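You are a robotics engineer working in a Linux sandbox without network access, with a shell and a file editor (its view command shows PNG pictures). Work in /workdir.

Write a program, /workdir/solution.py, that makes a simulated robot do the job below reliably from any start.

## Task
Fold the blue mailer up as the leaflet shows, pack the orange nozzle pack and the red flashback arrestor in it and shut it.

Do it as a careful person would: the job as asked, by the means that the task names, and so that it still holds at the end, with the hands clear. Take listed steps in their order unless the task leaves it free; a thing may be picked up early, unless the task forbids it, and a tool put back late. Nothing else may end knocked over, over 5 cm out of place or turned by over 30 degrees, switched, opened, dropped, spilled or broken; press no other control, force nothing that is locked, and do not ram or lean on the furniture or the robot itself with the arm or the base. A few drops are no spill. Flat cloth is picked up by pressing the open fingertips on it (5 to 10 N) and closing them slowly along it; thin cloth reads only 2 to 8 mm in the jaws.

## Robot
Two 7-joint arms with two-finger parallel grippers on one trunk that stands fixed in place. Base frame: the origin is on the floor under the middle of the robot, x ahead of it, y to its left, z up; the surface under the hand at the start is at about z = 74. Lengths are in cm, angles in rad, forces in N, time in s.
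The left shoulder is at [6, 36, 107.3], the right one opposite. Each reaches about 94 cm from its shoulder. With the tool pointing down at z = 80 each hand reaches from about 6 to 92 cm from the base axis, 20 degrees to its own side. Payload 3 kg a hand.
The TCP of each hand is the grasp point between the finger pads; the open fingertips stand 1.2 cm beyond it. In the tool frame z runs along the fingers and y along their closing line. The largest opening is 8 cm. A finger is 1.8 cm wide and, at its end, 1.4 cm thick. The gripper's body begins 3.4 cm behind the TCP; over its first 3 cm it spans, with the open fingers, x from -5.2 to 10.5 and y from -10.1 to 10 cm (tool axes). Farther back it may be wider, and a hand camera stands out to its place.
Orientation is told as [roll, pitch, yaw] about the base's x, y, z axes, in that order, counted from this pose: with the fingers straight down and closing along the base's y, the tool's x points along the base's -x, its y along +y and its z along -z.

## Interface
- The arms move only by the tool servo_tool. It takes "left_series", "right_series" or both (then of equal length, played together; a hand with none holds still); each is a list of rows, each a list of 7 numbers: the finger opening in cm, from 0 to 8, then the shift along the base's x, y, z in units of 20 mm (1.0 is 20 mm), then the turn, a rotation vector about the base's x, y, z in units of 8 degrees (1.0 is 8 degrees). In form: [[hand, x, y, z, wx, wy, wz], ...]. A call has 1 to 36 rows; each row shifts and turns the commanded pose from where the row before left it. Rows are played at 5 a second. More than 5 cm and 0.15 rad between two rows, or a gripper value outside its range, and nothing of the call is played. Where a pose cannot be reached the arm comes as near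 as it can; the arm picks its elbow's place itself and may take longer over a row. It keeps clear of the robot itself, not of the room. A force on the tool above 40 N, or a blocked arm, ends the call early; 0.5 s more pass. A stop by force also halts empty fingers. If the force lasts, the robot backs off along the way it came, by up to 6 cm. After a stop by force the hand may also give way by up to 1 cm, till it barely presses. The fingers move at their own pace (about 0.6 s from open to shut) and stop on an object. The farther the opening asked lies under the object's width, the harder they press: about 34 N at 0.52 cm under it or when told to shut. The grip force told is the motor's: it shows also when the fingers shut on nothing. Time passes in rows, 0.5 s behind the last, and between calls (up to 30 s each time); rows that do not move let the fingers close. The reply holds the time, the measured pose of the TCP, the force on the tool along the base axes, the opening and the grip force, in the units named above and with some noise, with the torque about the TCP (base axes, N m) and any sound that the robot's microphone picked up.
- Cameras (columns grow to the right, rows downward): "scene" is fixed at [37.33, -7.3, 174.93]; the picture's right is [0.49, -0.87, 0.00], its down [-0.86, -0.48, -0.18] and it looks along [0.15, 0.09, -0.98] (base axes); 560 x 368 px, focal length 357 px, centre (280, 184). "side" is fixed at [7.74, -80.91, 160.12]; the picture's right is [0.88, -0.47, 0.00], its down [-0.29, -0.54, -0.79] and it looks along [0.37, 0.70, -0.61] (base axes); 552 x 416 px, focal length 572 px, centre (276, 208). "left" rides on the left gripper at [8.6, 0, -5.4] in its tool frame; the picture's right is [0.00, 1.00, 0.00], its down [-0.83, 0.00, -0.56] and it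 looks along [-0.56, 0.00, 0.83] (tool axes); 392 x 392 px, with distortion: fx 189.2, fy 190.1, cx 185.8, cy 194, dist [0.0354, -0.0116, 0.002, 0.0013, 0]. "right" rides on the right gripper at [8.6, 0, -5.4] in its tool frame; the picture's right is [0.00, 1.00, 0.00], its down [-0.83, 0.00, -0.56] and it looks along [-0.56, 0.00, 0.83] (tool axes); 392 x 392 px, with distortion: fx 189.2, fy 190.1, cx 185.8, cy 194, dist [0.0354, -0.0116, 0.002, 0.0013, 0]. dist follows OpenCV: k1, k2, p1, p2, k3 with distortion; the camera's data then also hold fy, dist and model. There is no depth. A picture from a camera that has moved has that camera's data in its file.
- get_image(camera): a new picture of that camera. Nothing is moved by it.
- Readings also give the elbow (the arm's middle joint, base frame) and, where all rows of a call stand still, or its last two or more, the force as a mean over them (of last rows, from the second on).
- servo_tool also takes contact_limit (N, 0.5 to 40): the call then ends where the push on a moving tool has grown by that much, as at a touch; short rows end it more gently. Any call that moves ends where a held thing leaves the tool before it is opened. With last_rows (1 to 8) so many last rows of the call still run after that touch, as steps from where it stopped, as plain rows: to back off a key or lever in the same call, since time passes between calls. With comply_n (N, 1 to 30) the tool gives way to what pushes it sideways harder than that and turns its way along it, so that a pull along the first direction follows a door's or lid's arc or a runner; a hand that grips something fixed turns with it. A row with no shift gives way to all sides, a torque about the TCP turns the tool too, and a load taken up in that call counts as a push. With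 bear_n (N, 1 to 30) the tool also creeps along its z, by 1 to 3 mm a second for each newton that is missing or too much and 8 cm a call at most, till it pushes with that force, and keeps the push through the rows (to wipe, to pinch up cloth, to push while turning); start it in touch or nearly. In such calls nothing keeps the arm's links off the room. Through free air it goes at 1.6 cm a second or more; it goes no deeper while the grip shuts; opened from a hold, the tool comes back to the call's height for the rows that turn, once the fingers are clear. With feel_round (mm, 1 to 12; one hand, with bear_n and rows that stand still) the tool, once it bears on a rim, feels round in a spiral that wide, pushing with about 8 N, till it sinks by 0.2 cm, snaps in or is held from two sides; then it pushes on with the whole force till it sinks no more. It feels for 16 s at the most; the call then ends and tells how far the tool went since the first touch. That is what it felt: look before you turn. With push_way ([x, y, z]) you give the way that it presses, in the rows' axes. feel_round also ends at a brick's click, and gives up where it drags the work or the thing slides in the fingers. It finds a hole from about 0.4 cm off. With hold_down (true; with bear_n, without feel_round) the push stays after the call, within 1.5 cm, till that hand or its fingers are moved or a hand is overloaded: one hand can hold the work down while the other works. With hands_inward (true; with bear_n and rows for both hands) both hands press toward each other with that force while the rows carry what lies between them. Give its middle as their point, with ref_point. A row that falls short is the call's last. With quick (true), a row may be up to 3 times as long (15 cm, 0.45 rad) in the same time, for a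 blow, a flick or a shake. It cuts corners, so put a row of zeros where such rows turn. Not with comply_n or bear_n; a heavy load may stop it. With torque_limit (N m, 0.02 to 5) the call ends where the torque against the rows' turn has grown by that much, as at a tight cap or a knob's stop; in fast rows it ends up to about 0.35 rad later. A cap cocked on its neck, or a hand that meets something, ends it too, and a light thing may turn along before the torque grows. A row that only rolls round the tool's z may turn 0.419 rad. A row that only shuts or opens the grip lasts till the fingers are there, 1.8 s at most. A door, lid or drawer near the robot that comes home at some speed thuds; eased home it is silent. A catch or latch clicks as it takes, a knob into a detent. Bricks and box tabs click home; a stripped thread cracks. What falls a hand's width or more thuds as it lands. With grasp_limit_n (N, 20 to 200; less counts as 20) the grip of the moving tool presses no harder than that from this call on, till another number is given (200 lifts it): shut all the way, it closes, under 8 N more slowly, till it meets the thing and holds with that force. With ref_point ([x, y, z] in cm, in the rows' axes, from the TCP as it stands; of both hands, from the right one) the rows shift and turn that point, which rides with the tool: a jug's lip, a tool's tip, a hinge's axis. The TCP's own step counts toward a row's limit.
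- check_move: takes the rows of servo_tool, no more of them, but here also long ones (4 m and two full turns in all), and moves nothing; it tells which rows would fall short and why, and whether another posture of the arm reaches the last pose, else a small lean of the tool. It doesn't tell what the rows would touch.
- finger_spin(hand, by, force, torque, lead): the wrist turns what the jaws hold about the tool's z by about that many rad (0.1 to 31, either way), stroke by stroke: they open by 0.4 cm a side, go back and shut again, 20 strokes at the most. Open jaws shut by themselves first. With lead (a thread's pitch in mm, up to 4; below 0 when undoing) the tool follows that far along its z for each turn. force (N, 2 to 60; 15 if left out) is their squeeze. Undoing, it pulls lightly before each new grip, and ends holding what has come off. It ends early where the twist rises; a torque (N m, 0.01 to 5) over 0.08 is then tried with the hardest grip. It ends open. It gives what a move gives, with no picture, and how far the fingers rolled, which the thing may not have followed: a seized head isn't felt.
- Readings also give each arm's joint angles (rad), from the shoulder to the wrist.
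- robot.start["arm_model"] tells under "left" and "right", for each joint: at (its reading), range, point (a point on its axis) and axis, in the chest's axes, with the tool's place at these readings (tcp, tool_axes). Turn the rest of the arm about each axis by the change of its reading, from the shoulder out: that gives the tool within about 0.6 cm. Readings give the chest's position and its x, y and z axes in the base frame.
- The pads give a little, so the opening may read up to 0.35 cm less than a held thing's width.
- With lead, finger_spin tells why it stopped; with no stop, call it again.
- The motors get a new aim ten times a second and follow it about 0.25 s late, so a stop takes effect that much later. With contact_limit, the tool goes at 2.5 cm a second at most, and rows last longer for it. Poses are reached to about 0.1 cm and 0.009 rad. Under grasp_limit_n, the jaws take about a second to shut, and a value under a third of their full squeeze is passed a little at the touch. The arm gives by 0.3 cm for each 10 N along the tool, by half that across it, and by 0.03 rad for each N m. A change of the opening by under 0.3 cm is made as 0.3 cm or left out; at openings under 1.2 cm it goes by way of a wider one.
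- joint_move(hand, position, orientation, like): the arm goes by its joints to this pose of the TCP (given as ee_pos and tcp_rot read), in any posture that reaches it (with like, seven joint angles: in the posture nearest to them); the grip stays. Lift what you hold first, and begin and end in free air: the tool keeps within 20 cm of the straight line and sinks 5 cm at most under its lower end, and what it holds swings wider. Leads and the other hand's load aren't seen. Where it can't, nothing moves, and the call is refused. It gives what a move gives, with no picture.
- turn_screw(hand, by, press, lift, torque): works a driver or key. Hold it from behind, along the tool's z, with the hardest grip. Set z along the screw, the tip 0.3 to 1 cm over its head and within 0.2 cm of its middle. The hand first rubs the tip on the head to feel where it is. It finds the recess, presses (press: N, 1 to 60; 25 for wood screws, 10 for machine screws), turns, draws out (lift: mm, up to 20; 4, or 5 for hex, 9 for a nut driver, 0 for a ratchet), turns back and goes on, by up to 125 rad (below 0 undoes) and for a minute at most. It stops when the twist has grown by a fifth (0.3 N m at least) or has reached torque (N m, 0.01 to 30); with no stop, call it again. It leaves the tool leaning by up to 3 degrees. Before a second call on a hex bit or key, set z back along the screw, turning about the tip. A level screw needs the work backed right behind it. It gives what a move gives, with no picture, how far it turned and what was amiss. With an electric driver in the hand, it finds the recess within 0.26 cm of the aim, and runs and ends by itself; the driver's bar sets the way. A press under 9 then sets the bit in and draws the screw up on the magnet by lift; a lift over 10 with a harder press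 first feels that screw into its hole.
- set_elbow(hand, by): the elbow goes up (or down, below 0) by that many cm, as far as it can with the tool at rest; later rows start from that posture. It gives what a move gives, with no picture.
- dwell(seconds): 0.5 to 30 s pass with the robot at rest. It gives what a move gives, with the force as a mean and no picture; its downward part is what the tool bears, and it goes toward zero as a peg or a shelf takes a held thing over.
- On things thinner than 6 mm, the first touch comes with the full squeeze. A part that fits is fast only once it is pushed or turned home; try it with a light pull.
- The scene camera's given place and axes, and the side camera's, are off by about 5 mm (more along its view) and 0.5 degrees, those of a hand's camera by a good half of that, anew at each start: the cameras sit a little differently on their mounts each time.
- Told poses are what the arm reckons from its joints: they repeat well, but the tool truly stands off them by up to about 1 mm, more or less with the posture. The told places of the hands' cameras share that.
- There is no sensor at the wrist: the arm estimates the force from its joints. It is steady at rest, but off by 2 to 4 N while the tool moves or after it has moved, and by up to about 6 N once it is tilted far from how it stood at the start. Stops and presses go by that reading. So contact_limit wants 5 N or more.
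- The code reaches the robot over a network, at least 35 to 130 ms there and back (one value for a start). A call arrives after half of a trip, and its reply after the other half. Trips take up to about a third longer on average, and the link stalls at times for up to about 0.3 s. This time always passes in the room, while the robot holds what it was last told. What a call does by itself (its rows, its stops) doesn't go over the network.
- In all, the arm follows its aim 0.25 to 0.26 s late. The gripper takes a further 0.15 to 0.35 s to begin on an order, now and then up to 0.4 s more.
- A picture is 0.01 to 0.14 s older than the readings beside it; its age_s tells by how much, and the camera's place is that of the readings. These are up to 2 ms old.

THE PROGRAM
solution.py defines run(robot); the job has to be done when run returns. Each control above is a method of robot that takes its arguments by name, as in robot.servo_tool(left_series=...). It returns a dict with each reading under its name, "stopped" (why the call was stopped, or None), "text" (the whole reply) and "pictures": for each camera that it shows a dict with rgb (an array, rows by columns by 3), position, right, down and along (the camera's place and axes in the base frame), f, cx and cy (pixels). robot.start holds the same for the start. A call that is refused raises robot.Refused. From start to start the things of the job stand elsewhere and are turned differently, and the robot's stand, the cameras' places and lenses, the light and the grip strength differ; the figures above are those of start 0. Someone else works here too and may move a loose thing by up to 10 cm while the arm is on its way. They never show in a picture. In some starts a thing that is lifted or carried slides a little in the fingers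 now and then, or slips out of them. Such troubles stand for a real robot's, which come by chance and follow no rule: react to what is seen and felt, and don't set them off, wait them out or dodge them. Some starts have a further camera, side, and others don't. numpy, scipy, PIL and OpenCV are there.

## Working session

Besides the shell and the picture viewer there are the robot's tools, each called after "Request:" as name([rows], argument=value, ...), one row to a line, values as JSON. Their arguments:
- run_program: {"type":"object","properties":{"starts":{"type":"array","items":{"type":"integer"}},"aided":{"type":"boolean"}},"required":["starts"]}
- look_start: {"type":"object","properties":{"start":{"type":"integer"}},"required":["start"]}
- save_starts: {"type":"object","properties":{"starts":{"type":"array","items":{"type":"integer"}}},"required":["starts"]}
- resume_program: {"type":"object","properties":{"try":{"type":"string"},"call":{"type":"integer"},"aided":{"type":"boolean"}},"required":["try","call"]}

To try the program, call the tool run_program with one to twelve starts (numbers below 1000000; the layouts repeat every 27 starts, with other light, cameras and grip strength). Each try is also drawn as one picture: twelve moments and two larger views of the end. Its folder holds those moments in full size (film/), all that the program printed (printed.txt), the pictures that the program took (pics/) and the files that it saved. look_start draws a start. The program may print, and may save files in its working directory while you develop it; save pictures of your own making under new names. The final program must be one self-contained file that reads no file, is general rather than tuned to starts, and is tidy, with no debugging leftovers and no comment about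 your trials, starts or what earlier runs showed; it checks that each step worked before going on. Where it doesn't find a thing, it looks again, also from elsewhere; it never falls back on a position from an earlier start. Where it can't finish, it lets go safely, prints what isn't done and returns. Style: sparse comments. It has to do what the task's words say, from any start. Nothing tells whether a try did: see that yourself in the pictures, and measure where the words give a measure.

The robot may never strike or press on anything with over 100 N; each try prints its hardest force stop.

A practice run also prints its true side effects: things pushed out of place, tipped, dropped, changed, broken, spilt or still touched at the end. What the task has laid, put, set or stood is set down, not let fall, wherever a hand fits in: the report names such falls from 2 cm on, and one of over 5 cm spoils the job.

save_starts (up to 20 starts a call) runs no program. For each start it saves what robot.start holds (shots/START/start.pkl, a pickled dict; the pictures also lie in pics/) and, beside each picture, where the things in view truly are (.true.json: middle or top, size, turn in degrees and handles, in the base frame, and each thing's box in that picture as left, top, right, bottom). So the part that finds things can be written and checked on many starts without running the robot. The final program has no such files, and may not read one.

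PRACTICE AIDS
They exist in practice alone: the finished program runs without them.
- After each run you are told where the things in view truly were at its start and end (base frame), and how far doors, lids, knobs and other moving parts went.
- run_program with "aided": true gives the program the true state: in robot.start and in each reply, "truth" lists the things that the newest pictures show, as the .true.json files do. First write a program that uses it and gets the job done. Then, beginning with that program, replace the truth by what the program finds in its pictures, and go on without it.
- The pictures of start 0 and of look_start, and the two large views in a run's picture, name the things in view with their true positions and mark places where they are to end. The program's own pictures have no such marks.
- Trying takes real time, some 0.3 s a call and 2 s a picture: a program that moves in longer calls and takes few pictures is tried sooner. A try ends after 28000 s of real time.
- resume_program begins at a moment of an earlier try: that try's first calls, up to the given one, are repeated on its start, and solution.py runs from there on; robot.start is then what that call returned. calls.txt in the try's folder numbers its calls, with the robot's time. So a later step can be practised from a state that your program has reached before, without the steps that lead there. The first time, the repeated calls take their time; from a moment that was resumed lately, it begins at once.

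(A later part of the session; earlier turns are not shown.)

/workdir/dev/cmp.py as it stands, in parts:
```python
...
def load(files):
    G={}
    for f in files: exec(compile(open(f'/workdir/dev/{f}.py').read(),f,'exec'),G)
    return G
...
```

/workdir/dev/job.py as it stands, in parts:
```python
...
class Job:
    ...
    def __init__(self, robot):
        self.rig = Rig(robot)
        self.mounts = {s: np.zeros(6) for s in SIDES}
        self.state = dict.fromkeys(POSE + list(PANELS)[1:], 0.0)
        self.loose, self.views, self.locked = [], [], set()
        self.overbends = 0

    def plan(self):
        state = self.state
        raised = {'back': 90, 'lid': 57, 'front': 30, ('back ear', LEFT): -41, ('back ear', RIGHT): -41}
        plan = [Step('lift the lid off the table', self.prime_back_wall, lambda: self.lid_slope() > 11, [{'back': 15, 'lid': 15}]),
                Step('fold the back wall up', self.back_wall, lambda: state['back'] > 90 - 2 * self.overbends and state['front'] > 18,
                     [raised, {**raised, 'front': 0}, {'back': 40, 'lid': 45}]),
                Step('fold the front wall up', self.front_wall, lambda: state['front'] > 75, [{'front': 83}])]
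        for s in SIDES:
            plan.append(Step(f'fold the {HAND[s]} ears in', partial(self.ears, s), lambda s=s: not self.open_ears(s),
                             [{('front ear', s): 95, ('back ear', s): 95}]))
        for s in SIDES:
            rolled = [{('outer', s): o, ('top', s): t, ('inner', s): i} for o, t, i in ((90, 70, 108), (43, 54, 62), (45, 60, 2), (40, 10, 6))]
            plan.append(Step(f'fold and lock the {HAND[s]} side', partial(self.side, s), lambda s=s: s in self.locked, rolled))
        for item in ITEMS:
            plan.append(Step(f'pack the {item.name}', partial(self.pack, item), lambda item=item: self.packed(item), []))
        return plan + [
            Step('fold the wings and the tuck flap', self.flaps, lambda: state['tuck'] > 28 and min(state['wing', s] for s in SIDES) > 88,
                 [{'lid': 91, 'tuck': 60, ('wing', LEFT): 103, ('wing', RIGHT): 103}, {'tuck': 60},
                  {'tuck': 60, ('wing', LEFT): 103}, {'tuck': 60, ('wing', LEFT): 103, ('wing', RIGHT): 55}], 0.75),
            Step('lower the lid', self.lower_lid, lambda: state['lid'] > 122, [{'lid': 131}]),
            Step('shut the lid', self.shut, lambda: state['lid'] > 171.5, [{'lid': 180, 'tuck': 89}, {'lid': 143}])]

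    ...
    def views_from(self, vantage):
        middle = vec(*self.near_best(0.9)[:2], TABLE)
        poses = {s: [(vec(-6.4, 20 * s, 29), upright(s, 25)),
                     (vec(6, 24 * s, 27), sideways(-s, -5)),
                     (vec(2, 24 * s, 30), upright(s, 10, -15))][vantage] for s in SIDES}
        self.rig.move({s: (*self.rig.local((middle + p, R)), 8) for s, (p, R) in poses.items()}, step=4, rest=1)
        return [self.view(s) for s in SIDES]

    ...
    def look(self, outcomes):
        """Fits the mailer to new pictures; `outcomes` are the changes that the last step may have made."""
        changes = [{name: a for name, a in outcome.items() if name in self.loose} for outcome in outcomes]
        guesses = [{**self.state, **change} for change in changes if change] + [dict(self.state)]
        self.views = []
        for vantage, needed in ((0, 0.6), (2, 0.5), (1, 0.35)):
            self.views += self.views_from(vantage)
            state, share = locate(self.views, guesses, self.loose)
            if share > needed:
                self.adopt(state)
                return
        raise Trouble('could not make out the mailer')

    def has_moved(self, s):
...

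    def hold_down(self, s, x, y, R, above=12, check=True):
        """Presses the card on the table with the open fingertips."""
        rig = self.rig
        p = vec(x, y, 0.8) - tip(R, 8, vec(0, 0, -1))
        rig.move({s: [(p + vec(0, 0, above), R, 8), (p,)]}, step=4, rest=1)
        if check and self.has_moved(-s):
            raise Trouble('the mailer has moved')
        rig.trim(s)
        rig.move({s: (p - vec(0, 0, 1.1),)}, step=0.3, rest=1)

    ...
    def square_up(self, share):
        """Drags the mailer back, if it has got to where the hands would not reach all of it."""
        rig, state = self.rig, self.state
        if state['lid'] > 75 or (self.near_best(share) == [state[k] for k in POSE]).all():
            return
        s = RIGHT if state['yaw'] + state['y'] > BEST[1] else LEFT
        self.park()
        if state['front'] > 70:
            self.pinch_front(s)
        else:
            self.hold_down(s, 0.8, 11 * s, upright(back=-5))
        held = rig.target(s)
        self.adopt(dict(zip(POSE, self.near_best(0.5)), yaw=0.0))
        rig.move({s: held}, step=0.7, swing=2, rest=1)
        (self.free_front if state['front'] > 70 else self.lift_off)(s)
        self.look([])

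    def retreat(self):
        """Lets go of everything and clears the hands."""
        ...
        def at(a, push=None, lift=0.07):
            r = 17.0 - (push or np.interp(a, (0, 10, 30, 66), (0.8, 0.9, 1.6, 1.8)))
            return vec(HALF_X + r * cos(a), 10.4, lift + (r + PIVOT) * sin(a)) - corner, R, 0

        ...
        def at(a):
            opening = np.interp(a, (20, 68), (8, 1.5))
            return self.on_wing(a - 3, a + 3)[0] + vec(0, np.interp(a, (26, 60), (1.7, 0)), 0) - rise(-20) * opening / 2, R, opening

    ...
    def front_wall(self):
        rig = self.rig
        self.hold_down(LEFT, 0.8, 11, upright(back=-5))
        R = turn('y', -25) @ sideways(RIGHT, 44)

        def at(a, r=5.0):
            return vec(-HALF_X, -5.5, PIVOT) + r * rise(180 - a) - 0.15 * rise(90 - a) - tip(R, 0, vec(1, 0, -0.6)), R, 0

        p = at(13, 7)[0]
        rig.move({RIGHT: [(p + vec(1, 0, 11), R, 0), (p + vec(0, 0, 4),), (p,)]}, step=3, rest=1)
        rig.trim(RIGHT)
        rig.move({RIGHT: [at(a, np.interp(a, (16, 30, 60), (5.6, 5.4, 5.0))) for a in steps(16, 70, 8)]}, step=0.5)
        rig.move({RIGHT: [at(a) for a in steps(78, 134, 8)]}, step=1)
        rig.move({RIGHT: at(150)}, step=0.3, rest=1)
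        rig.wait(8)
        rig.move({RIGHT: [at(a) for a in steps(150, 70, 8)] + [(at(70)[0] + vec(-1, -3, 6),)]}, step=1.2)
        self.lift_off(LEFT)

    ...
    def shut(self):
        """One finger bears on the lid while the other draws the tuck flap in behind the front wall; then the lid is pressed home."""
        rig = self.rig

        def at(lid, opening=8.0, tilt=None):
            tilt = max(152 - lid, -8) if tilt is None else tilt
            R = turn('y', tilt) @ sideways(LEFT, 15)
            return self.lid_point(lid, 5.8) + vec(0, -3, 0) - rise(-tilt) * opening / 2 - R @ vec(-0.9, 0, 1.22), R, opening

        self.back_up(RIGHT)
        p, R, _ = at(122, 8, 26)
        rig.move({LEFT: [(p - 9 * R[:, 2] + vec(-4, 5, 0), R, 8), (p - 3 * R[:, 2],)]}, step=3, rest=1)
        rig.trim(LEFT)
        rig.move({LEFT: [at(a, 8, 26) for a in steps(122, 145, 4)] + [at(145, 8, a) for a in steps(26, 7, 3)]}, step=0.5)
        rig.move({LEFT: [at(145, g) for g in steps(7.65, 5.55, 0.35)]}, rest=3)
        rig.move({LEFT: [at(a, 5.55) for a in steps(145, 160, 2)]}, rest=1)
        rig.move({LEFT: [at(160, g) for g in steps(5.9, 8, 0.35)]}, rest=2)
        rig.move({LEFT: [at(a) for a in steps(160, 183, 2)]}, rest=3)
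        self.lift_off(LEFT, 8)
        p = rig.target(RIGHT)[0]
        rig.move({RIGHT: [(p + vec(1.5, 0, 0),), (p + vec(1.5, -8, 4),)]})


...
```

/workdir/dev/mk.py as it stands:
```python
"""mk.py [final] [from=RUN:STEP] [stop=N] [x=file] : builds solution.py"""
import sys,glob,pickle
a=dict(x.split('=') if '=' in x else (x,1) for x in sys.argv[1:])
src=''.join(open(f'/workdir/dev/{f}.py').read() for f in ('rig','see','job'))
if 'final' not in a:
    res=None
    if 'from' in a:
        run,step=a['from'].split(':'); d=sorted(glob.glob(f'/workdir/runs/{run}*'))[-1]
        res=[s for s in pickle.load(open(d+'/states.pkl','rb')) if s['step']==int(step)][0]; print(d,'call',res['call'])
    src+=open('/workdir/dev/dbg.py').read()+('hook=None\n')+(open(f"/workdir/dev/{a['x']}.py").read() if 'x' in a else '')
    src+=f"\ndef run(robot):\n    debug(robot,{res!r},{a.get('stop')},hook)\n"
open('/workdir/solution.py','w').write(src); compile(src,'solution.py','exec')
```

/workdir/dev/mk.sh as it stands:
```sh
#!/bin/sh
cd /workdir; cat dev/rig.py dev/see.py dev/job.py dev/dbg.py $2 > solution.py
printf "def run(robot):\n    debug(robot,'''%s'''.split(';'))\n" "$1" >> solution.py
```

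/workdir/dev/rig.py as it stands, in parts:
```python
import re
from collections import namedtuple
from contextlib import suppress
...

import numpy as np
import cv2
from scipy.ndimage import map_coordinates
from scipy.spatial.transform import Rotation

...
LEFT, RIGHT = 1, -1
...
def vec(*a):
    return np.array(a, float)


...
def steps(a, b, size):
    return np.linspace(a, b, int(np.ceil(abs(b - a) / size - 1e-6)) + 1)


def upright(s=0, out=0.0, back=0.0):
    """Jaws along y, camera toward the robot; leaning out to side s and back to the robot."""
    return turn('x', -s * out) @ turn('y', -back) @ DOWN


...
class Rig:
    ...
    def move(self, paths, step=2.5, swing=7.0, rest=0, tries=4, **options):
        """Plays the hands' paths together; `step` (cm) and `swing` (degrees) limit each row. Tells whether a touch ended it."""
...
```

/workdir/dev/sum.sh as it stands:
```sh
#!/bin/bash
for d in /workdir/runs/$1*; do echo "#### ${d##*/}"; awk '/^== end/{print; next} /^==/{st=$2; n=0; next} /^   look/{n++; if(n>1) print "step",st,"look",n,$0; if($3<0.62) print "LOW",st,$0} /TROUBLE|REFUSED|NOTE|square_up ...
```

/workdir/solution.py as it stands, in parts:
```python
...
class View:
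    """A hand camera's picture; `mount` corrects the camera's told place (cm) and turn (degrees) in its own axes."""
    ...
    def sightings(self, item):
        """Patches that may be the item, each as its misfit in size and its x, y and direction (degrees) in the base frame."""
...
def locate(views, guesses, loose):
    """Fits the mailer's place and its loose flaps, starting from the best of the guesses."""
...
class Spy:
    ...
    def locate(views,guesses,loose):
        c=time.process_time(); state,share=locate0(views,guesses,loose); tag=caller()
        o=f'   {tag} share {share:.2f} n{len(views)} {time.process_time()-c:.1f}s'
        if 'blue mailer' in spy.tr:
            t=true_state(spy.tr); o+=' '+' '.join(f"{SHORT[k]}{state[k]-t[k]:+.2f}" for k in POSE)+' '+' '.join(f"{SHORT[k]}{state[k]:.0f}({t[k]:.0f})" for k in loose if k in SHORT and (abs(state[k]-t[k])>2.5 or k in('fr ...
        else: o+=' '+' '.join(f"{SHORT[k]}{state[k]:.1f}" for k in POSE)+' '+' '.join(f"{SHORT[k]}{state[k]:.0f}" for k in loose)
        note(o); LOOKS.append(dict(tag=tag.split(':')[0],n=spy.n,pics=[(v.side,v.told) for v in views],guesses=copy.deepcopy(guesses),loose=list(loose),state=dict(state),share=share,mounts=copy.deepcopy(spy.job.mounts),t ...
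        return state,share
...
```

```bash
cd /workdir; dev/sum.sh 073 10
```

```text
#### 073_start170
step 0 [18] prime_back_wall:730 NOTE stopped in row 13 (right hand): the force on the tool passed its limit at 40 N (the readings are from after the stop); the comma
step 0 look 2    look:591 share 0.82 n2 0.8s x-0.04 y+0.15 yaw+0.31 B11(10) Lid28(55)
step 1 [52] pinch:660 NOTE stopped in row 1 (right hand): the force on the tool passed its limit at 40 N (the readings are from after the stop); the commande g0.25/7
step 1 [58] back_wall:776 NOTE stopped in row 3 (right hand): the force on the tool passed its limit at 40 N (the readings are from after the stop); the commande B=1
step 6 [175] lock_side:909 NOTE stopped in row 8 (right hand): the held thing left the tool; the commanded pose is now the measured one g0.29/2.20 rI=60
step 7 [200] square_up:695 @56.5,7.6,0.0 y0
step 7 look 2    look:591 share 0.88 n2 0.4s x+0.02 y+0.07 yaw+0.15 Lid51(50)
== end call 309 clock 707 real 1395 F=89 B=91 Lid=91 T=89 lFe=90 lBe=90 lO=90 lT=84 lI=95 lW=103 rFe=90 rBe=90 rO=90 rT=87 rI=92 rW=103
#### 073_start171
step 0 [13] slide:997 NOTE stopped in row 13 (right hand): the force on the tool changed by as much as was asked; the commanded pose now lies on the row's li
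step 0 look 2    look:591 share 0.84 n2 0.8s x+0.12 y-0.08 yaw-0.04 B10(10) Lid28(55)
step 2 [102] square_up:695 B=84 @56.0,-0.7,-0.1 y8
step 2 look 2    look:591 share 0.96 n2 0.9s x+0.07 y-0.03 yaw+0.08 B83(84) Lid49(48) F40(40)
step 2 look 3    look:591 share 0.94 n2 1.2s x+0.07 y-0.02 yaw-0.37 B83(84) Lid48(48) F84(84)
step 3 [130] square_up:695 @56.2,-0.2,0.2 y0 t1
step 3 look 2    look:591 share 0.90 n2 1.4s x+0.14 y-0.05 yaw-0.37 B84(87) Lid47(49) F82(87)
step 5 look 2    look:591 share 0.90 n2 0.8s x+0.15 y-0.12 yaw+0.52 Lid51(51)
step 7 [286] pack:1062 NOTE stopped in row 6 (left hand): the held thing left the tool; the commanded pose is now the measured one ora[ 1.7 36.7  0.8] y30 t0
step 7 TROUBLE pack:1062 stopped in row 6 (left hand): the held thing left the tool; the commanded pose is now the measured one
#### 073_start172
step 0 look 2    look:591 share 0.90 n2 0.7s x-0.04 y-0.11 yaw+0.34 B-0(-0) Lid11(11)
step 0 [47] square_up:695 @52.4,-0.8,-0.1 y0
step 0 look 3    look:591 share 0.90 n2 0.5s x-0.03 y-0.11 yaw+0.29 B-0(-0) Lid13(13)
step 0 look 4    look:591 share 0.81 n2 0.8s x-0.02 y-0.09 yaw-0.25 B9(9) Lid28(57)
== end call 318 clock 754 real 1502 F=90 B=91 Lid=90 T=90 lFe=90 lBe=90 lO=90 lT=87 lI=92 lW=103 rFe=90 rBe=90 rO=90 rT=89 rI=91 rW=103
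#### 073_start173
step 0 [13] slide:997 NOTE stopped in row 12 (right hand): the force on the tool changed by as much as was asked; the commanded pose now lies on the row's li
step 0 look 2    look:591 share 0.80 n2 0.8s x-0.10 y-0.07 yaw+0.09 B10(10) Lid28(57)
== end call 306 clock 711 real 1421 F=89 B=91 Lid=90 T=90 lFe=90 lBe=90 lO=90 lT=85 lI=94 lW=103 rFe=90 rBe=90 rO=90 rT=88 rI=91 rW=103
#### 073_start174
step 0 [17] prime_back_wall:729 NOTE stopped in row 8 (right hand): the force on the tool passed its limit at 40 N (the readings are from after the stop); the comman
step 0 look 2    look:591 share 0.89 n2 0.7s x-0.05 y+0.04 yaw+0.05 B-0(-0) Lid11(10)
step 0 [53] prime_back_wall:729 NOTE stopped in row 8 (right hand): the force on the tool passed its limit at 40 N (the readings are from after the stop); the comman
step 0 look 3    look:591 share 0.83 n2 0.7s x-0.07 y+0.08 yaw+0.26 B11(10) Lid28(54)
step 6 [182] square_up:695 @53.4,8.1,0.0 y0
step 6 look 2    look:591 share 0.83 n2 0.4s x-0.06 y+0.01 yaw+0.49 Lid55(54)
step 9 [286] squeeze_wing:1122 NOTE stopped in row 30 (right hand): the held thing left the tool; the commanded pose is now the measured one g0.51/1.25 rW=161 red[-0
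== end call 324 clock 766 real 1487 F=90 B=91 Lid=90 T=89 lFe=90 lBe=90 lO=90 lT=87 lI=93 lW=103 rFe=90 rBe=90 rO=90 rT=88 rI=91 rW=103
#### 073_start175
step 0 look 2    look:591 share 0.82 n2 0.8s x+0.17 y+0.05 yaw+0.17 B10(10) Lid28(56)
step 8 [210] pack:1062 NOTE stopped in row 6 (right hand): the held thing left the tool; the commanded pose is now the measured one red[ 10.3 -33.5   0.9] y-33 t120
step 8 TROUBLE pack:1062 stopped in row 6 (right hand): the held thing left the tool; the commanded pose is now the measured one
step 8 look 2    look:591 share 0.87 n2 0.4s x+0.20 y+0.07 yaw+0.34 Lid53(53)
LOW 11    look:591 share 0.59 n2 1.1s x-0.06 y+0.03 yaw-0.06 Lid175(182) T84(89) lW106(103)
step 11 look 2    look:591 share 0.58 n4 2.4s x-0.11 y+0.06 yaw+0.05 Lid172(182) lW106(103)
LOW 11    look:591 share 0.58 n4 2.4s x-0.11 y+0.06 yaw+0.05 Lid172(182) lW106(103)
== end call 309 clock 718 real 1414 F=90 B=91 Lid=91 T=89 lFe=90 lBe=90 lO=90 lT=89 lI=90 lW=103 rFe=90 rBe=90 rO=90 rT=88 rI=91 rW=103
#### 073_start176
step 0 look 2    look:591 share 0.82 n2 0.8s x-0.07 y-0.06 yaw+0.02 B8(8) Lid28(59)
step 9 [252] squeeze_wing:1122 NOTE stopped in row 31 (right hand): the held thing left the tool; the commanded pose is now the measured one g0.56/1.26 rW=158 @57.9,
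LOW 11    look:591 share 0.56 n2 1.0s x-0.35 y-0.02 yaw-0.31 Lid175(181) lW108(103) rW106(103)
step 11 look 2    look:591 share 0.67 n4 1.9s x-0.08 y-0.03 yaw-0.39 Lid180(181) lW108(103) rW106(103)
== end call 293 clock 681 real 1375 F=90 B=91 Lid=91 T=89 lFe=90 lBe=90 lO=90 lT=89 lI=90 lW=103 rFe=90 rBe=90 rO=90 rT=86 rI=93 rW=103
#### 073_start177
step 0 look 2    look:591 share 0.83 n2 0.8s x-0.05 y+0.19 yaw-0.07 B11(11) Lid28(54)
== end call 288 clock 668 real 1334 F=90 B=91 Lid=91 T=89 lFe=90 lBe=90 lO=90 lT=88 lI=92 lW=103 rFe=90 rBe=90 rO=90 rT=88 rI=92 rW=103
#### 073_start178
step 0 [13] slide:997 NOTE stopped in row 12 (right hand): the force on the tool changed by as much as was asked; the commanded pose now lies on the row's li
step 0 look 2    look:591 share 0.81 n2 0.7s x-0.08 y+0.03 yaw+0.03 B9(9) Lid28(57)
step 9 [241] square_up:695 @49.8,7.7,-0.1 y0 ora[0.7 3.9 1.1] y-1 t0 red[ 1.  -3.8  1.2] y0 t0
step 9 look 2    look:591 share 0.78 n2 2.0s x-0.01 y+0.08 yaw-0.17 Lid92(90) T54(60)
== end call 314 clock 735 real 1409 F=90 B=91 Lid=91 T=89 lFe=90 lBe=90 lO=90 lT=88 lI=91 lW=103 rFe=90 rBe=90 rO=90 rT=87 rI=92 rW=103
#### 073_start179
step 0 [34] prime_back_wall:729 NOTE stopped in row 8 (right hand): the force on the tool passed its limit at 40 N (the readings are from after the stop); the comman
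step 0 look 2    look:591 share 0.90 n2 0.8s x-0.07 y-0.07 yaw-0.37 B0(-0) Lid9(8)
step 0 [49] square_up:695 @52.0,-1.0,-0.1 y1
step 0 look 3    look:591 share 0.90 n2 0.4s x+0.03 y-0.13 yaw-0.40 B0(-0) Lid10(10)
step 0 look 4    look:591 share 0.83 n2 0.8s x-0.02 y-0.06 yaw+0.10 B11(10) Lid27(54)
== end call 316 clock 745 real 1422 F=90 B=91 Lid=90 T=89 lFe=90 lBe=90 lO=90 lT=88 lI=91 lW=103 rFe=90 rBe=90 rO=90 rT=89 rI=91 rW=103
```

```bash
cd /workdir; python3 - <<'E'
import pickle,numpy as np,glob
np.set_printoptions(precision=2,suppress=True)
for d in ['/workdir/runs/069_start156']+sorted(glob.glob('/workdir/runs/073*')):
  L=pickle.load(open(d+'/log.pkl','rb'))
  S=[l for l in L if l['tag'].startswith('shut')]
  l=S[-2]; k=S[-3]
  R,c=l['floor']
  print(d[-12:],l['tag'],R.T@(l['pose']['left'][0]-c),l['F']['left'],'prev',k['F']['left'],'Lid',l['ang'].get('Lid'),l['ang'].get('B'))
E
awk '/^== 1 /{p=1} /^== 5 /{p=0} p' runs/073_start171/marks.txt | cut -c1-150 | head -48
```

```text
069_start156 shut:1204 [-3.92 -3.48  8.16] [-4.0, 1.1, 20.8] prev [0.7, -2.1, -0.6] Lid 79.9 90.3
073_start170 shut:1208 [-4.07 -3.45  7.19] [0.1, -2.5, 3.4] prev [0.3, -1.0, 1.1] Lid 90.6 90.9
073_start171 shut:1208 [-3.94 -3.75  7.25] [-0.8, 0.2, 3.3] prev [0.4, 0.6, -0.7] Lid 89.6 90.9
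073_start172 shut:1208 [-4.1  -3.6   7.24] [2.2, 0.0, 0.7] prev [1.0, -0.2, -2.3] Lid 89.7 90.7
073_start173 shut:1208 [-3.99 -3.45  7.24] [-4.3, -0.6, 3.7] prev [-0.6, -0.2, -0.2] Lid 89.6 91.0
073_start174 shut:1208 [-3.97 -3.47  7.12] [1.1, 0.8, 3.4] prev [2.5, 0.9, 0.0] Lid 90.5 90.8
073_start175 shut:1208 [-4.12 -3.66  7.18] [-2.6, 1.0, 1.8] prev [0.1, -0.7, 0.7] Lid 91.0 90.6
073_start176 shut:1208 [-4.04 -3.54  7.19] [-3.2, -2.7, 2.4] prev [0.4, -0.2, 0.5] Lid 90.6 90.7
073_start177 shut:1208 [-4.03 -3.43  7.14] [0.3, -0.4, 0.1] prev [-0.8, 1.0, -0.5] Lid 91.0 90.7
073_start178 shut:1208 [-4.01 -3.41  7.14] [0.7, -1.3, 0.9] prev [0.7, -0.3, -0.5] Lid 90.9 90.9
073_start179 shut:1208 [-3.87 -3.66  7.18] [1.5, 1.7, 3.0] prev [1.2, 1.5, 0.7] Lid 90.4 90.8
== 1 fold the back wall up call 51 clock 101 real 139
   has_moved:599 share 0.77 n1 0.2s x+0.17 y-0.05 yaw-0.04 
[59] scoop_lid:756 Lid=18
[60] scoop_lid:757 B=43 Lid=39 lW=12
[61] pinch:660 g0.32/7.94 B=58 Lid=16 lW=3 @52.1,-1.8,-0.1 y2
[62] back_wall:769 B=136 Lid=-44 lW=-3
[63] back_wall:773 lF30 B=162 Lid=-69 lBe=-79 rBe=-79
[65] back_wall:776 B=86 Lid=-29 lBe=-45 rBe=-45
[69] tilt:782 F=58 B=90 Lid=-67 lW=-0 @49.4,-1.9,5.2 y2 t58
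[71] tilt:782 F=28 Lid=-37 @51.6,-1.9,2.9 y2 t28
[73] tilt:782 B=94 @53.4,-2.0,0.0 y2
[75] back_wall:790 B=91
   look:591 share 0.94 n2 1.8s x+0.13 y-0.01 yaw-0.37 B91(91) Lid56(56) F27(28)
== 2 fold the front wall up call 79 clock 175 real 282
   has_moved:599 share 0.81 n1 0.2s x+0.06 y-0.05 yaw-0.36 
[87] front_wall:804 F=63 @54.0,-2.0,0.0 y4
[88] front_wall:805 F=76 B=87 @56.8,-1.6,-0.1 y14
[89] front_wall:806 @57.3,-1.5,-0.1 y16
[91] front_wall:808 F=41
   look:591 share 0.94 n2 1.3s x+0.13 y-0.06 yaw+0.31 B86(87) Lid52(52) F41(41)
   has_moved:599 share 0.87 n1 0.2s x+0.19 y-0.03 yaw+0.36 
[102] square_up:695 B=84 @56.0,-0.7,-0.1 y8
   look:591 share 0.96 n2 0.9s x+0.07 y-0.03 yaw+0.08 B83(84) Lid49(48) F40(40)
   has_moved:599 share 0.83 n1 0.2s x+0.05 y-0.07 yaw-0.01 
[114] front_wall:804 F=66
[115] front_wall:805 F=129
[116] front_wall:806 F=141 lFe=-12 rFe=-12
[118] front_wall:808 F=84 lFe=-1 rFe=-1
   look:591 share 0.94 n2 1.2s x+0.07 y-0.02 yaw-0.37 B83(84) Lid48(48) F84(84)
== 3 fold the left ears in call 122 clock 276 real 434
[126] pinch_front:671 g7.98/4.51
   has_moved:599 share 0.94 n1 0.2s x+0.08 y-0.03 yaw-0.36 
[128] pinch_front:675 g7.98/2.48 F=89
[129] pinch:660 g7.98/0.28 @56.2,-0.7,0.2 y8 t1
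[130] square_up:695 @56.2,-0.2,0.2 y0 t1
[132] lift_off:644 F=84 @56.1,-0.2,-0.1 y1
   look:591 share 0.94 n2 1.1s x+0.10 y-0.06 yaw-0.42 B83(84) Lid48(48) F85(84)
   has_moved:599 share 0.94 n1 0.2s x+0.12 y-0.03 yaw-0.38 
[143] ears:838 F=87 lFe=167
[145] ears:841 lFe=97
[147] ears:838 lBe=107
[148] ears:838 B=87 lBe=165
[150] ears:841 lBe=96
   look:591 share 0.90 n2 1.4s x+0.14 y-0.05 yaw-0.37 B84(87) Lid47(49) F82(87)
== 4 fold the right ears in call 154 clock 359 real 575
[158] hold_down:636 F=82 B=84
   has_moved:599 share 0.84 n1 0.2s x+0.07 y-0.08 yaw-0.47 
[162] ears:838 F=87 rFe=166
```

```bash
cd /workdir; python3 - <<'E'
import pickle,numpy as np,glob
np.set_printoptions(precision=1,suppress=True,linewidth=200)
for d in sorted(glob.glob('/workdir/runs/073*')):
  L=pickle.load(open(d+'/log.pkl','rb'))
  o=[]
  for i,l in enumerate(L[:-1]):
    if l['tag'].startswith('hold_down') and not L[i+1]['tag'].startswith('hold_down') and L[i-1]['tag'].startswith('hold_down'):
        h=max(('left','right'),key=lambda h:l['F'][h][2]-L[i-1]['F'][h][2])
        o.append('%s %.0f'%(L[i+1]['tag'][:5],l['F'][h][2]))
  print(d[-3:],' | '.join(o))
L=pickle.load(open('/workdir/runs/073_start171/log.pkl','rb'))
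for l in L:
    if 84<=l['n']<=89 or 112<=l['n']<=116: print(l['n'],l['tag'],l['pose']['left'][0],l['F']['left'],l['pose']['right'][0],l['F']['right'])
E
```

```text
170 prime 14 | prime 14 | scoop 11 | tilt: 10 | front 15 | ears: 13 | ears: 16
171 prime 13 | prime 11 | scoop 10 | tilt: 14 | front 12 | squar 13 | front 14 | ears: 11 | ears: 13
172 prime 15 | prime 14 | squar 12 | prime 11 | scoop 14 | tilt: 17 | front 12 | ears: 16 | ears: 14
173 prime 16 | prime 14 | scoop 14 | tilt: 13 | front 16 | ears: 15 | ears: 13
174 prime 11 | prime 13 | prime 11 | scoop 12 | tilt: 14 | front 15 | ears: 16 | ears: 20
175 prime 15 | prime 14 | scoop 13 | tilt: 14 | front 16 | ears: 14 | ears: 17
176 prime 16 | prime 12 | scoop 14 | tilt: 14 | front 16 | ears: 15 | ears: 18
177 prime 12 | prime 14 | scoop 14 | tilt: 17 | front 16 | ears: 14 | ears: 14
178 prime 13 | prime 11 | scoop 14 | tilt: 16 | front 16 | ears: 18 | ears: 18
179 prime 17 | prime 12 | squar 14 | prime 12 | scoop 12 | tilt: 15 | front 16 | ears: 18 | ears: 18
85 hold_down:640 [53.1  8.9 75.6] [-4.7, 0.1, 12.3] [ 58.  -24.1 101. ] [-0.4, -1.2, -2.3]
86 front_wall:802 [53.1  8.9 75.6] [-1.9, -0.1, 12.0] [39.  -8.6 76.3] [-1.8, -0.3, -3.4]
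87 front_wall:804 [53.3  8.9 75.6] [1.3, 0.0, 10.9] [43.9 -8.4 79.6] [-5.3, -3.0, -3.8]
88 front_wall:805 [53.3  9.  75.6] [2.3, 1.2, 10.6] [49.1 -8.1 78.7] [-5.0, -2.1, -3.2]
89 front_wall:806 [53.3  8.9 75.6] [2.2, 0.5, 10.4] [50.  -8.1 77.7] [-5.9, -1.9, -1.0]
112 hold_down:640 [54.5 10.1 75.6] [-3.7, 3.4, 13.5] [ 58.  -22.7 101. ] [-0.9, -0.3, 0.3]
113 front_wall:802 [54.5 10.1 75.6] [-3.1, 3.0, 12.7] [42.  -8.5 76.3] [-0.6, -0.3, -2.5]
114 front_wall:804 [54.6 10.1 75.6] [-2.4, 2.5, 13.2] [46.9 -7.8 79.6] [-3.4, -1.8, -4.5]
115 front_wall:805 [54.6 10.1 75.6] [-1.0, 2.1, 12.4] [52.2 -7.  78.9] [-1.6, -0.8, 1.2]
116 front_wall:806 [54.6 10.1 75.6] [-0.5, 2.1, 11.9] [53.1 -6.9 78. ] [-5.6, -1.2, 6.5]
```

```bash
cd /workdir; cat > dev/mv.py <<'E'
import pickle,numpy as np,glob,sys
for d in sorted(sum((glob.glob(f'/workdir/runs/{p}*') for p in sys.argv[1:]),[])):
  L=[l for l in pickle.load(open(d+'/log.pkl','rb')) if l['floor']]; S=pickle.load(open(d+'/states.pkl','rb')); o=[]
  for a,b in zip(S,S[1:]):
    W=[l for l in L if a['call']<=l['n']<=b['call']]
    if not W: continue
    k=max([0]+[i+1 for i,l in enumerate(W[:-1]) if l['tag'].startswith('square_up')]); W=W[k:]
    yaw=[np.degrees(np.arctan2(l['floor'][0][1,0],l['floor'][0][0,0])) for l in W]
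    o.append('%d:%.1f/%+.0f'%(a['step'],np.linalg.norm((W[-1]['floor'][1]-W[0]['floor'][1])[:2]),yaw[-1]-yaw[0]))
  print(d[-3:],' '.join(o))
E
python3 dev/mv.py 060 061 073
```

```text
140 0:0.3/+1 1:0.9/+2 2:0.3/+1 3:0.0/+0 4:0.2/-1 5:0.2/+0 6:0.6/+1
142 0:0.5/+2 1:0.6/+1 2:0.3/+1 3:0.1/+0 4:0.1/+0 5:0.3/+0 6:0.1/+1 7:0.0/+0 8:0.0/+0 9:0.2/-1 10:0.0/+0 11:0.2/-1
144 0:0.2/+1 1:0.6/+2 2:0.3/+0 3:0.1/+1 4:0.0/-1 5:0.1/+1 6:0.2/+0 7:0.0/+0 8:0.0/+0 9:0.2/+0 10:0.2/+0 11:0.3/-1
145 0:0.1/+1 1:0.9/+2 2:0.4/+1 3:0.0/+0 4:0.1/+0 5:0.1/+0 6:0.0/+0 7:0.0/+0 8:0.0/+0 9:0.4/-1 10:0.1/+1 11:0.3/+0
147 0:0.3/+2 1:0.8/+1 2:0.3/+0 3:0.2/+1 4:0.1/-1 5:0.2/+0 6:0.1/+0 7:0.1/+0 8:0.0/+0 9:0.4/-1 10:0.1/+0 11:0.3/-1
148 0:0.4/+1 1:1.0/+1 2:0.3/+1 3:0.1/+0 4:0.1/+0 5:0.1/-1 6:0.1/+0 7:0.0/+0 8:0.1/+0 9:0.4/-1 10:0.1/+0 11:0.2/+0
150 0:0.2/+1 1:1.2/+2 2:0.5/+1 3:0.0/+0 4:0.1/+0 5:0.2/+0 6:0.1/+0 7:0.0/+0 8:0.0/+0 9:0.4/-2 10:0.1/+0 11:0.3/-1
151 0:0.1/+0 1:1.1/+3 2:0.3/+0 3:0.1/+0 4:0.1/+0 5:0.2/+1 6:0.1/+0 7:0.0/+0 8:0.0/+0 9:0.7/-2 10:0.2/+0 11:0.3/+0
152 0:0.3/+1 1:0.9/+2 2:0.3/+0 3:0.0/+0 4:0.1/+0 5:0.2/-1 6:0.1/+0 7:0.0/+0 8:0.0/+0 9:0.8/-4 10:0.1/+0 11:0.3/+0
153 0:0.5/+2 1:1.0/+0 2:0.3/+0 3:0.1/+0 4:0.0/+0 5:0.0/+1 6:0.1/+0 7:0.0/+0 8:0.0/+0 9:0.5/-2 10:0.2/+1 11:0.3/+0
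154 0:0.2/+1 1:1.1/+1 2:0.6/+2 3:0.1/+0 4:0.1/+0 5:0.2/-1 6:0.1/+0 7:0.0/+0 8:0.0/+0 9:0.6/-2 10:0.1/+0 11:0.4/-1
155 0:0.3/+1 1:0.7/+0 2:0.2/+1 3:0.1/+0 4:0.1/+0 5:0.1/-1 6:0.2/+0 7:0.1/+0 8:0.0/+0 9:0.2/-2 10:0.0/+0 11:0.1/+0
156 0:0.4/+1 1:1.0/+2 2:0.2/+0 3:0.2/+0 4:0.1/+0 5:0.1/+1 6:0.0/+0 7:0.0/+0 8:0.0/+0 9:0.7/-2 10:0.1/+0 11:0.4/+0
157 0:0.2/+1 1:0.8/+1 2:0.9/+3 3:0.1/+0 4:0.0/-1 5:0.1/+0 6:0.0/+0 7:0.1/+0 8:0.0/+0 9:0.4/-2 10:0.1/+0 11:0.2/+0
158 0:0.1/+1 1:1.0/+3 2:0.9/+2 3:0.1/+0 4:0.1/+0 5:0.2/+0 6:0.2/+0 7:0.0/+0 8:0.0/+0 9:0.4/-2 10:0.0/+0 11:0.1/-1
160 0:0.4/+2 1:1.1/+1 2:0.3/+1 3:0.1/+0 4:0.1/+0 5:0.2/+0 6:0.1/+0 7:0.0/+0 8:0.0/+0 9:0.1/-2 10:0.0/+0 11:0.2/+0
170 0:0.1/+1 1:1.4/+3 2:0.4/+1 3:0.1/+1 4:0.1/-1 5:0.1/+1 6:0.1/+0 7:0.0/+0 8:0.0/+0 9:0.5/-2 10:0.1/+0 11:0.3/+0
171 0:0.2/+1 1:1.1/+2 2:0.3/+1 3:0.1/+1 4:0.1/+0 5:0.1/-1 6:0.0/+0 7:0.0/+0 8:0.0/+0 9:0.4/-2 10:0.1/+0 11:0.2/+0
172 0:0.1/+1 1:1.0/+1 2:0.6/+1 3:0.1/+0 4:0.1/+0 5:0.2/+0 6:0.0/+0 7:0.0/+0 8:0.0/+0 9:0.1/+0 10:0.1/+0 11:0.3/+0
173 0:0.4/+1 1:0.9/+1 2:0.2/+1 3:0.1/+0 4:0.1/+0 5:0.3/+0 6:0.0/+0 7:0.1/+0 8:0.0/+0 9:0.4/-2 10:0.2/+0 11:0.2/-1
174 0:0.8/+2 1:0.9/+1 2:0.7/+2 3:0.1/+0 4:0.1/+0 5:0.3/+1 6:0.1/+0 7:0.1/+0 8:0.0/+0 9:0.2/+0 10:0.1/+0 11:0.2/+0
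175 0:0.2/+1 1:0.9/+1 2:0.4/+1 3:0.1/+0 4:0.1/+0 5:0.1/+0 6:0.1/+0 7:0.1/+0 8:0.0/+0 9:0.2/+0 10:0.2/+0 11:0.5/+0
176 0:0.4/+1 1:1.0/+2 2:0.3/+1 3:0.1/+0 4:0.1/+0 5:0.3/-1 6:0.2/+0 7:0.0/+0 8:0.0/+0 9:0.5/-3 10:0.1/+0 11:0.2/+0
177 0:0.2/+1 1:1.0/+1 2:0.2/+1 3:0.1/+0 4:0.1/+0 5:0.2/+0 6:0.2/+0 7:0.0/+0 8:0.0/+0 9:0.1/-1 10:0.1/+0 11:0.3/+0
178 0:0.3/+1 1:0.9/+2 2:0.2/+1 3:0.0/+0 4:0.0/+0 5:0.1/-1 6:0.0/+0 7:0.0/+0 8:0.0/+0 9:0.4/-1 10:0.1/+0 11:0.2/+0
179 0:0.1/+0 1:0.9/+1 2:0.3/+1 3:0.0/+0 4:0.1/-1 5:0.2/+0 6:0.1/+0 7:0.0/+0 8:0.0/+0 9:0.7/-2 10:0.0/+0 11:0.1/-1
```

```bash
cd /workdir; python3 - <<'E'
p='dev/job.py'; s=open(p).read()
def rep(a,b):
    global s
    assert s.count(a)==1,(s.count(a),a)
    s=s.replace(a,b)
rep("def hold_down(self, s, x, y, R, above=12, check=True):","def hold_down(self, s, x, y, R, above=12, sink=1.1, check=True):")
rep("rig.move({s: (p - vec(0, 0, 1.1),)}, step=0.3, rest=1)","rig.move({s: (p - vec(0, 0, sink),)}, step=0.3, rest=1)")
rep("self.hold_down(LEFT, 0.8, 11, upright(back=-5))","self.hold_down(LEFT, 0.8, 11, upright(back=-5), sink=1.5)")
rep("self.hold_down(s, 0.8, 11 * s, upright(back=-5))","self.hold_down(s, 0.8, 11 * s, upright(back=-5), sink=1.3)")
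rep("        self.overbends = 0\n","        self.overbends, self.lid_home = 0, False\n")
rep("lambda: state['lid'] > 171.5","lambda: self.lid_home and state['lid'] > 168")
rep("""        rig.move({LEFT: [at(a) for a in steps(160, 183, 2)]}, rest=3)
""","""        rig.move({LEFT: [at(a) for a in steps(160, 183, 2)]}, rest=3)
        self.lid_home = rig.reading['left_wrist_force'][2] < 13
""")
rep("""            self.views += self.views_from(vantage)
            state, share = locate(self.views, guesses, self.loose)
""","""            try:
                self.views += self.views_from(vantage)
            except Trouble:
                self.retreat()
                continue
            state, share = locate(self.views, guesses, self.loose)
""")
open(p,'w').write(s)
p='dev/rig.py'; s=open(p).read()
rep("import re\n",'"""Folds a roll-end mailer, packs the nozzle pack and the flashback arrestor in it and shuts it. Lengths are in cm."""\nimport re\n')
rep("import numpy as np\nimport cv2\n","import cv2\nimport numpy as np\n")
open(p,'w').write(s)
E
python3 dev/mk.py final; python3 -m pyflakes solution.py 2>&1 | head; awk 'length>140' solution.py | wc -l; wc -l solution.py
python3 - <<'E'
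import sys,pickle,re,numpy as np
sys.path.insert(0,'/workdir')
import solution as S
src=open('/workdir/solution.py').read()
names=set(re.findall(r'def (\w+)',src))|set(re.findall(r'^([A-Z_]+)\b',src,re.M))
print('once:',[n for n in names if len(re.findall(r'\b'+n+r'\b',src))<2])
st=pickle.load(open('/workdir/shots/0/start.pkl','rb'))
state=dict.fromkeys(S.POSE+list(S.PANELS)[1:],0.0); state.update(x=52,y=3)
for name,f in (('black',lambda a:a*0),('white',lambda a:a*0+255),('noise',lambda a:np.random.randint(0,255,a.shape).astype('uint8')),('real',lambda a:a)):
    pic=dict(st['pictures']['left']); pic['rgb']=f(np.asarray(pic['rgb']))
    v=S.View(1,pic,np.zeros(6))
    for g in (state,{**state,'x':-150.}):
        r=S.locate([v],[g],['back','front','lid',('front ear',1)])
        print(name,round(r[1],2),[len(list(v.sightings(i))) for i in S.ITEMS])
E
```

```text
python3.13: No module named pyflakes
3
1230 solution.py
once: ['run']
black 0.0 [0, 0]
black 0.0 [0, 0]
white 0.0 [0, 0]
white 0.0 [0, 0]
noise 0.03 [0, 0]
noise 0.0 [0, 0]
real 0.84 [1, 0]
real 0.0 [1, 0]
```

Request:
run_program(starts=[1000,1001,1002,1003,1004,1005,1006,1007,1008,1009,1010,1011])

```text
start 1000: the program ran to its end; ended at 683 s after 297 calls; force stops 2, the hardest at 40 N; side effects: none; picture: runs/074_start1000/film.png
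truly, at the start (base frame, cm): blue mailer middle [52.5, 3.0, 74.1], turned -90.0 degrees; orange nozzle pack middle [58.3, 38.3, 74.9], turned 61.0 degrees; blue mailer inside top [52.9, 3.0, 74.3], turned -90.0 degrees; red flashback arrestor middle [61.6, -29.2, 75.0], turned 119.0 degrees; blue mailer left wall top middle [52.5, 19.5, 74.1], turned to 0.0 degrees (shut 90.0, open 0.0); blue mailer left inner wall middle [52.5, 22.9, 74.1], turned to 0.0 degrees (shut 90.0, open 0.0); blue mailer left outer wall middle [52.5, 16.0, 74.1], turned to 0.0 degrees (shut 90.0, open 0.0); blue mailer left front ear middle [43.3, 15.2, 74.1], turned to -0.0 degrees (shut 90.0, open 0.0); blue mailer left back ear middle [61.7, 15.2, 74.1], turned to 0.0 degrees (shut 90.0, open 0.0); blue mailer right back ear middle [61.7, -9.2, 74.1], turned to 0.0 degrees (shut 90.0, open 0.0); blue mailer right lid wing middle [71.0, -8.0, 74.1], turned to 0.0 degrees (shut 90.0, open 0.0); blue mailer front wall middle [43.2, 3.0, 74.1], turned to 0.0 degrees (shut 90.0, open 0.0); blue mailer right inner wall middle [52.5, -16.9, 74.1], turned to 0.0 degrees (shut 90.0, open 0.0); blue mailer right wall top middle [52.5, -13.5, 74.1], turned to 0.0 degrees (shut 90.0, open 0.0); blue mailer back wall middle [61.8, 3.0, 74.1], turned to -0.0 degrees (shut 90.0, open 0.0); blue mailer right outer wall middle [52.5, -10.0, 74.1], turned to 0.0 degrees (shut 90.0, open 0.0)
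truly, at the end (base frame, cm): blue mailer middle [52.6, 2.9, 74.1], turned -89.0 degrees; orange nozzle pack middle [52.9, 6.8, 75.2], turned 2.0 degrees; blue mailer inside top [53.0, 2.9, 74.3], turned -89.0 degrees; blue mailer right wall top middle [52.7, -6.7, 80.5], turned to 89.0 degrees (shut 90.0, open 0.0); blue mailer left wall top middle [52.4, 12.4, 80.5], turned to 88.0 degrees (shut 90.0, open 0.0); blue mailer right outer wall middle [52.7, -7.0, 77.3], turned to 89.6 degrees (shut 90.0, open 0.0); blue mailer right lid wing middle [52.7, -5.3, 78.0], turned to 103.0 degrees (shut 90.0, open 0.0); blue mailer left outer wall middle [52.4, 12.7, 77.3], turned to 89.6 degrees (shut 90.0, open 0.0); blue mailer right inner wall middle [52.7, -6.3, 77.4], turned to 90.3 degrees (shut 90.0, open 0.0); blue mailer left lid wing middle [52.5, 11.0, 78.0], turned to 103.2 degrees (shut 90.0, open 0.0); blue mailer left back ear middle [55.8, 12.4, 77.1], turned to 89.6 degrees (shut 90.0, open 0.0); blue mailer left inner wall middle [52.5, 12.0, 77.4], turned to 91.3 degrees (shut 90.0, open 0.0); blue mailer right front ear middle [49.3, -6.7, 77.2], turned to 89.5 degrees (shut 90.0, open 0.0); blue mailer left front ear middle [49.0, 12.3, 77.2], turned to 89.5 degrees (shut 90.0, open 0.0); blue mailer lid middle [52.6, 2.9, 80.3], turned to 90.5 degrees (shut 90.0, open 0.0); blue mailer back wall middle [58.7, 2.9, 77.3], turned to 90.8 degrees (shut 90.0, open 0.0)
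truly, parts that move: blue mailer left wall top turns from 90 (shut) to 0 (open) degrees: 0 at the start, -0.5 to 95 on the way, 88 at the end; blue mailer left inner wall turns from 90 (shut) to 0 (open) degrees: 0 at the start, 0 to 110.3 on the way, 91.3 at the end; blue mailer left outer wall turns from 90 (shut) to 0 (open) degrees: 0 at the start, 0 to 90.6 on the way, 89.6 at the end; blue mailer left front ear turns from 90 (shut) to 0 (open) degrees: -0 at the start, -13.6 to 163.9 on the way, 89.5 at the end; blue mailer left back ear turns from 90 (shut) to 0 (open) degrees: 0 at the start, -71.3 to 163.5 on the way, 89.6 at the end; blue mailer right back ear turns from 90 (shut) to 0 (open) degrees: 0 at the start, -71.3 to 165 on the way, 89.6 at the end; blue mailer right lid wing turns from 90 (shut) to 0 (open) degrees: 0 at the start, 0 to 172 on the way, 103 at the end; blue mailer front wall turns from 90 (shut) to 0 (open) degrees: 0 at the start, 0 to 141.4 on the way, 89.6 at the end

start 1001: the program ran to its end; ended at 674 s after 286 calls; force stops 0; side effects: none; picture: runs/074_start1001/film.png
truly, at the start (base frame, cm): blue mailer middle [52.5, -2.0, 74.1], turned -90.0 degrees; orange nozzle pack middle [61.8, 35.2, 74.9], turned -107.0 degrees; blue mailer inside top [52.9, -2.0, 74.3], turned -90.0 degrees; red flashback arrestor middle [59.9, -30.4, 75.0], turned -170.0 degrees; blue mailer left inner wall middle [52.5, 17.9, 74.1], turned to 0.0 degrees (shut 90.0, open 0.0); blue mailer left wall top middle [52.5, 14.5, 74.1], turned to 0.0 degrees (shut 90.0, open 0.0); blue mailer left outer wall middle [52.5, 11.0, 74.1], turned to 0.0 degrees (shut 90.0, open 0.0); blue mailer left back ear middle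 [61.7, 10.3, 74.1], turned to 0.0 degrees (shut 90.0, open 0.0); blue mailer right inner wall middle [52.5, -21.9, 74.1], turned to 0.0 degrees (shut 90.0, open 0.0); blue mailer left front ear middle [43.3, 10.3, 74.1], turned to -0.0 degrees (shut 90.0, open 0.0); blue mailer right back ear middle [61.7, -14.2, 74.1], turned to 0.0 degrees (shut 90.0, open 0.0); blue mailer right wall top middle [52.5, -18.5, 74.1], turned to 0.0 degrees (shut 90.0, open 0.0); blue mailer right outer wall middle [52.5, -15.0, 74.1], turned to 0.0 degrees (shut 90.0, open 0.0); blue mailer right lid wing middle [71.0, -13.0, 74.1], turned to 0.0 degrees (shut 90.0, open 0.0); blue mailer left lid wing middle [71.0, 9.1, 74.1], turned to 0.0 degrees (shut 90.0, open 0.0); blue mailer right front ear middle [43.3, -14.2, 74.1], turned to -0.0 degrees (shut 90.0, open 0.0)
truly, at the end (base frame, cm): blue mailer middle [53.9, -1.6, 74.1], turned -91.0 degrees; orange nozzle pack middle [54.2, 2.3, 75.2], turned -180.0 degrees; blue mailer inside top [54.3, -1.6, 74.3], turned -91.0 degrees; red flashback arrestor middle [53.0, -5.4, 75.3], turned 177.0 degrees; blue mailer right wall top middle [53.7, -11.1, 80.5], turned to 86.7 degrees (shut 90.0, open 0.0); blue mailer left wall top middle [54.1, 7.9, 80.5], turned to 87.2 degrees (shut 90.0, open 0.0); blue mailer left front ear middle [50.7, 8.0, 77.2], turned to 89.5 degrees (shut 90.0, open 0.0); blue mailer right front ear middle [50.2, -11.0, 77.2], turned to 89.5 degrees (shut 90.0, open 0.0); blue mailer right outer wall middle [53.6, -11.5, 77.3], turned to 89.6 degrees (shut 90.0, open 0.0); blue mailer left outer wall middle [54.1, 8.2, 77.3], turned to 89.6 degrees (shut 90.0, open 0.0); blue mailer right lid wing middle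 [53.7, -9.8, 77.9], turned to 103.1 degrees (shut 90.0, open 0.0); blue mailer right inner wall middle [53.7, -10.8, 77.4], turned to 92.7 degrees (shut 90.0, open 0.0); blue mailer left lid wing middle [54.2, 6.5, 77.9], turned to 103.2 degrees (shut 90.0, open 0.0); blue mailer left inner wall middle [54.1, 7.5, 77.4], turned to 92.2 degrees (shut 90.0, open 0.0); blue mailer right back ear middle [57.0, -11.2, 77.1], turned to 89.6 degrees (shut 90.0, open 0.0); blue mailer left back ear middle [57.5, 7.8, 77.1], turned to 89.6 degrees (shut 90.0, open 0.0)
truly, parts that move: blue mailer left inner wall turns from 90 (shut) to 0 (open) degrees: 0 at the start, 0 to 103.3 on the way, 92.2 at the end; blue mailer left wall top turns from 90 (shut) to 0 (open) degrees: 0 at the start, -0.4 to 98.7 on the way, 87.2 at the end; blue mailer left outer wall turns from 90 (shut) to 0 (open) degrees: 0 at the start, 0 to 90.6 on the way, 89.6 at the end; blue mailer left back ear turns from 90 (shut) to 0 (open) degrees: 0 at the start, -78.9 to 162.7 on the way, 89.6 at the end; blue mailer right inner wall turns from 90 (shut) to 0 (open) degrees: 0 at the start, 0 to 118.8 on the way, 92.7 at the end; blue mailer left front ear turns from 90 (shut) to 0 (open) degrees: -0 at the start, -17.6 to 164.7 on the way, 89.5 at the end; blue mailer right back ear turns from 90 (shut) to 0 (open) degrees: 0 at the start, -78.9 to 165.4 on the way, 89.6 at the end; blue mailer right wall top turns from 90 (shut) to 0 (open) degrees: 0 at the start, -0.5 to 99.2 on the way, 86.7 at the end

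start 1002: the program ran to its end; ended at 231 s after 166 calls; force stops 8, the hardest at 40 N; side effects: none; picture: runs/074_start1002/film.png
truly, at the start (base frame, cm): blue mailer middle [47.5, 8.0, 74.1], turned -90.0 degrees; orange nozzle pack middle [55.3, 45.9, 74.9], turned 146.0 degrees; blue mailer inside top [47.9, 8.0, 74.3], turned -90.0 degrees; red flashback arrestor middle [54.7, -21.5, 75.0], turned -62.0 degrees; blue mailer right outer wall middle [47.5, -5.0, 74.1], turned to 0.0 degrees (shut 90.0, open 0.0); blue mailer right wall top middle [47.5, -8.5, 74.1], turned to 0.0 degrees (shut 90.0, open 0.0); blue mailer right inner wall middle [47.5, -11.9, 74.1], turned to 0.0 degrees (shut 90.0, open 0.0); blue mailer right back ear middle [56.7, -4.2, 74.1], turned to 0.0 degrees (shut 90.0, open 0.0); blue mailer right front ear middle [38.3, -4.2, 74.1], turned to -0.0 degrees (shut 90.0, open 0.0); blue mailer back wall middle [56.8, 8.0, 74.1], turned to -0.0 degrees (shut 90.0, open 0.0); blue mailer front wall middle [38.2, 8.0, 74.1], turned to 0.0 degrees (shut 90.0, open 0.0); blue mailer right lid wing middle [66.0, -3.0, 74.1], turned to 0.0 degrees (shut 90.0, open 0.0); blue mailer lid middle [65.9, 8.0, 74.1], turned to -0.0 degrees (shut 90.0, open 0.0); blue mailer left inner wall middle [47.5, 27.9, 74.1], turned to 0.0 degrees (shut 90.0, open 0.0); blue mailer left back ear middle [56.7, 20.3, 74.1], turned to 0.0 degrees (shut 90.0, open 0.0); blue mailer left wall top middle [47.5, 24.5, 74.1], turned to 0.0 degrees (shut 90.0, open 0.0)
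truly, at the end (base frame, cm): blue mailer middle [48.9, 8.7, 74.1], turned -89.0 degrees; orange nozzle pack middle [55.3, 45.9, 74.9], turned 146.0 degrees; blue mailer inside top [49.3, 8.7, 74.3], turned -89.0 degrees; red flashback arrestor middle [58.6, -29.2, 75.0], turned -62.0 degrees; blue mailer left inner wall middle [48.4, 28.6, 74.2], turned to -0.0 degrees (shut 90.0, open 0.0); blue mailer right inner wall middle [49.4, -11.2, 74.2], turned to -0.0 degrees (shut 90.0, open 0.0); blue mailer left wall top middle [48.5, 25.2, 74.1], turned to 0.0 degrees (shut 90.0, open 0.0); blue mailer right wall top middle [49.4, -7.8, 74.2], turned to 0.4 degrees (shut 90.0, open 0.0); blue mailer left outer wall middle [48.6, 21.7, 74.1], turned to -0.0 degrees (shut 90.0, open 0.0); blue mailer right front ear middle [40.1, -3.8, 74.2], turned to 0.0 degrees (shut 90.0, open 0.0); blue mailer right outer wall middle [49.3, -4.3, 74.1], turned to -0.0 degrees (shut 90.0, open 0.0); blue mailer left front ear middle [39.4, 20.7, 74.2], turned to 0.0 degrees (shut 90.0, open 0.0); blue mailer left back ear middle [57.8, 21.1, 74.2], turned to 0.1 degrees (shut 90.0, open 0.0); blue mailer right back ear middle [58.4, -3.3, 74.2], turned to 0.0 degrees (shut 90.0, open 0.0); blue mailer front wall middle [39.7, 8.4, 74.2], turned to 0.1 degrees (shut 90.0, open 0.0); blue mailer left lid wing middle [67.0, 20.2, 75.6], turned to 0.2 degrees (shut 90.0, open 0.0)
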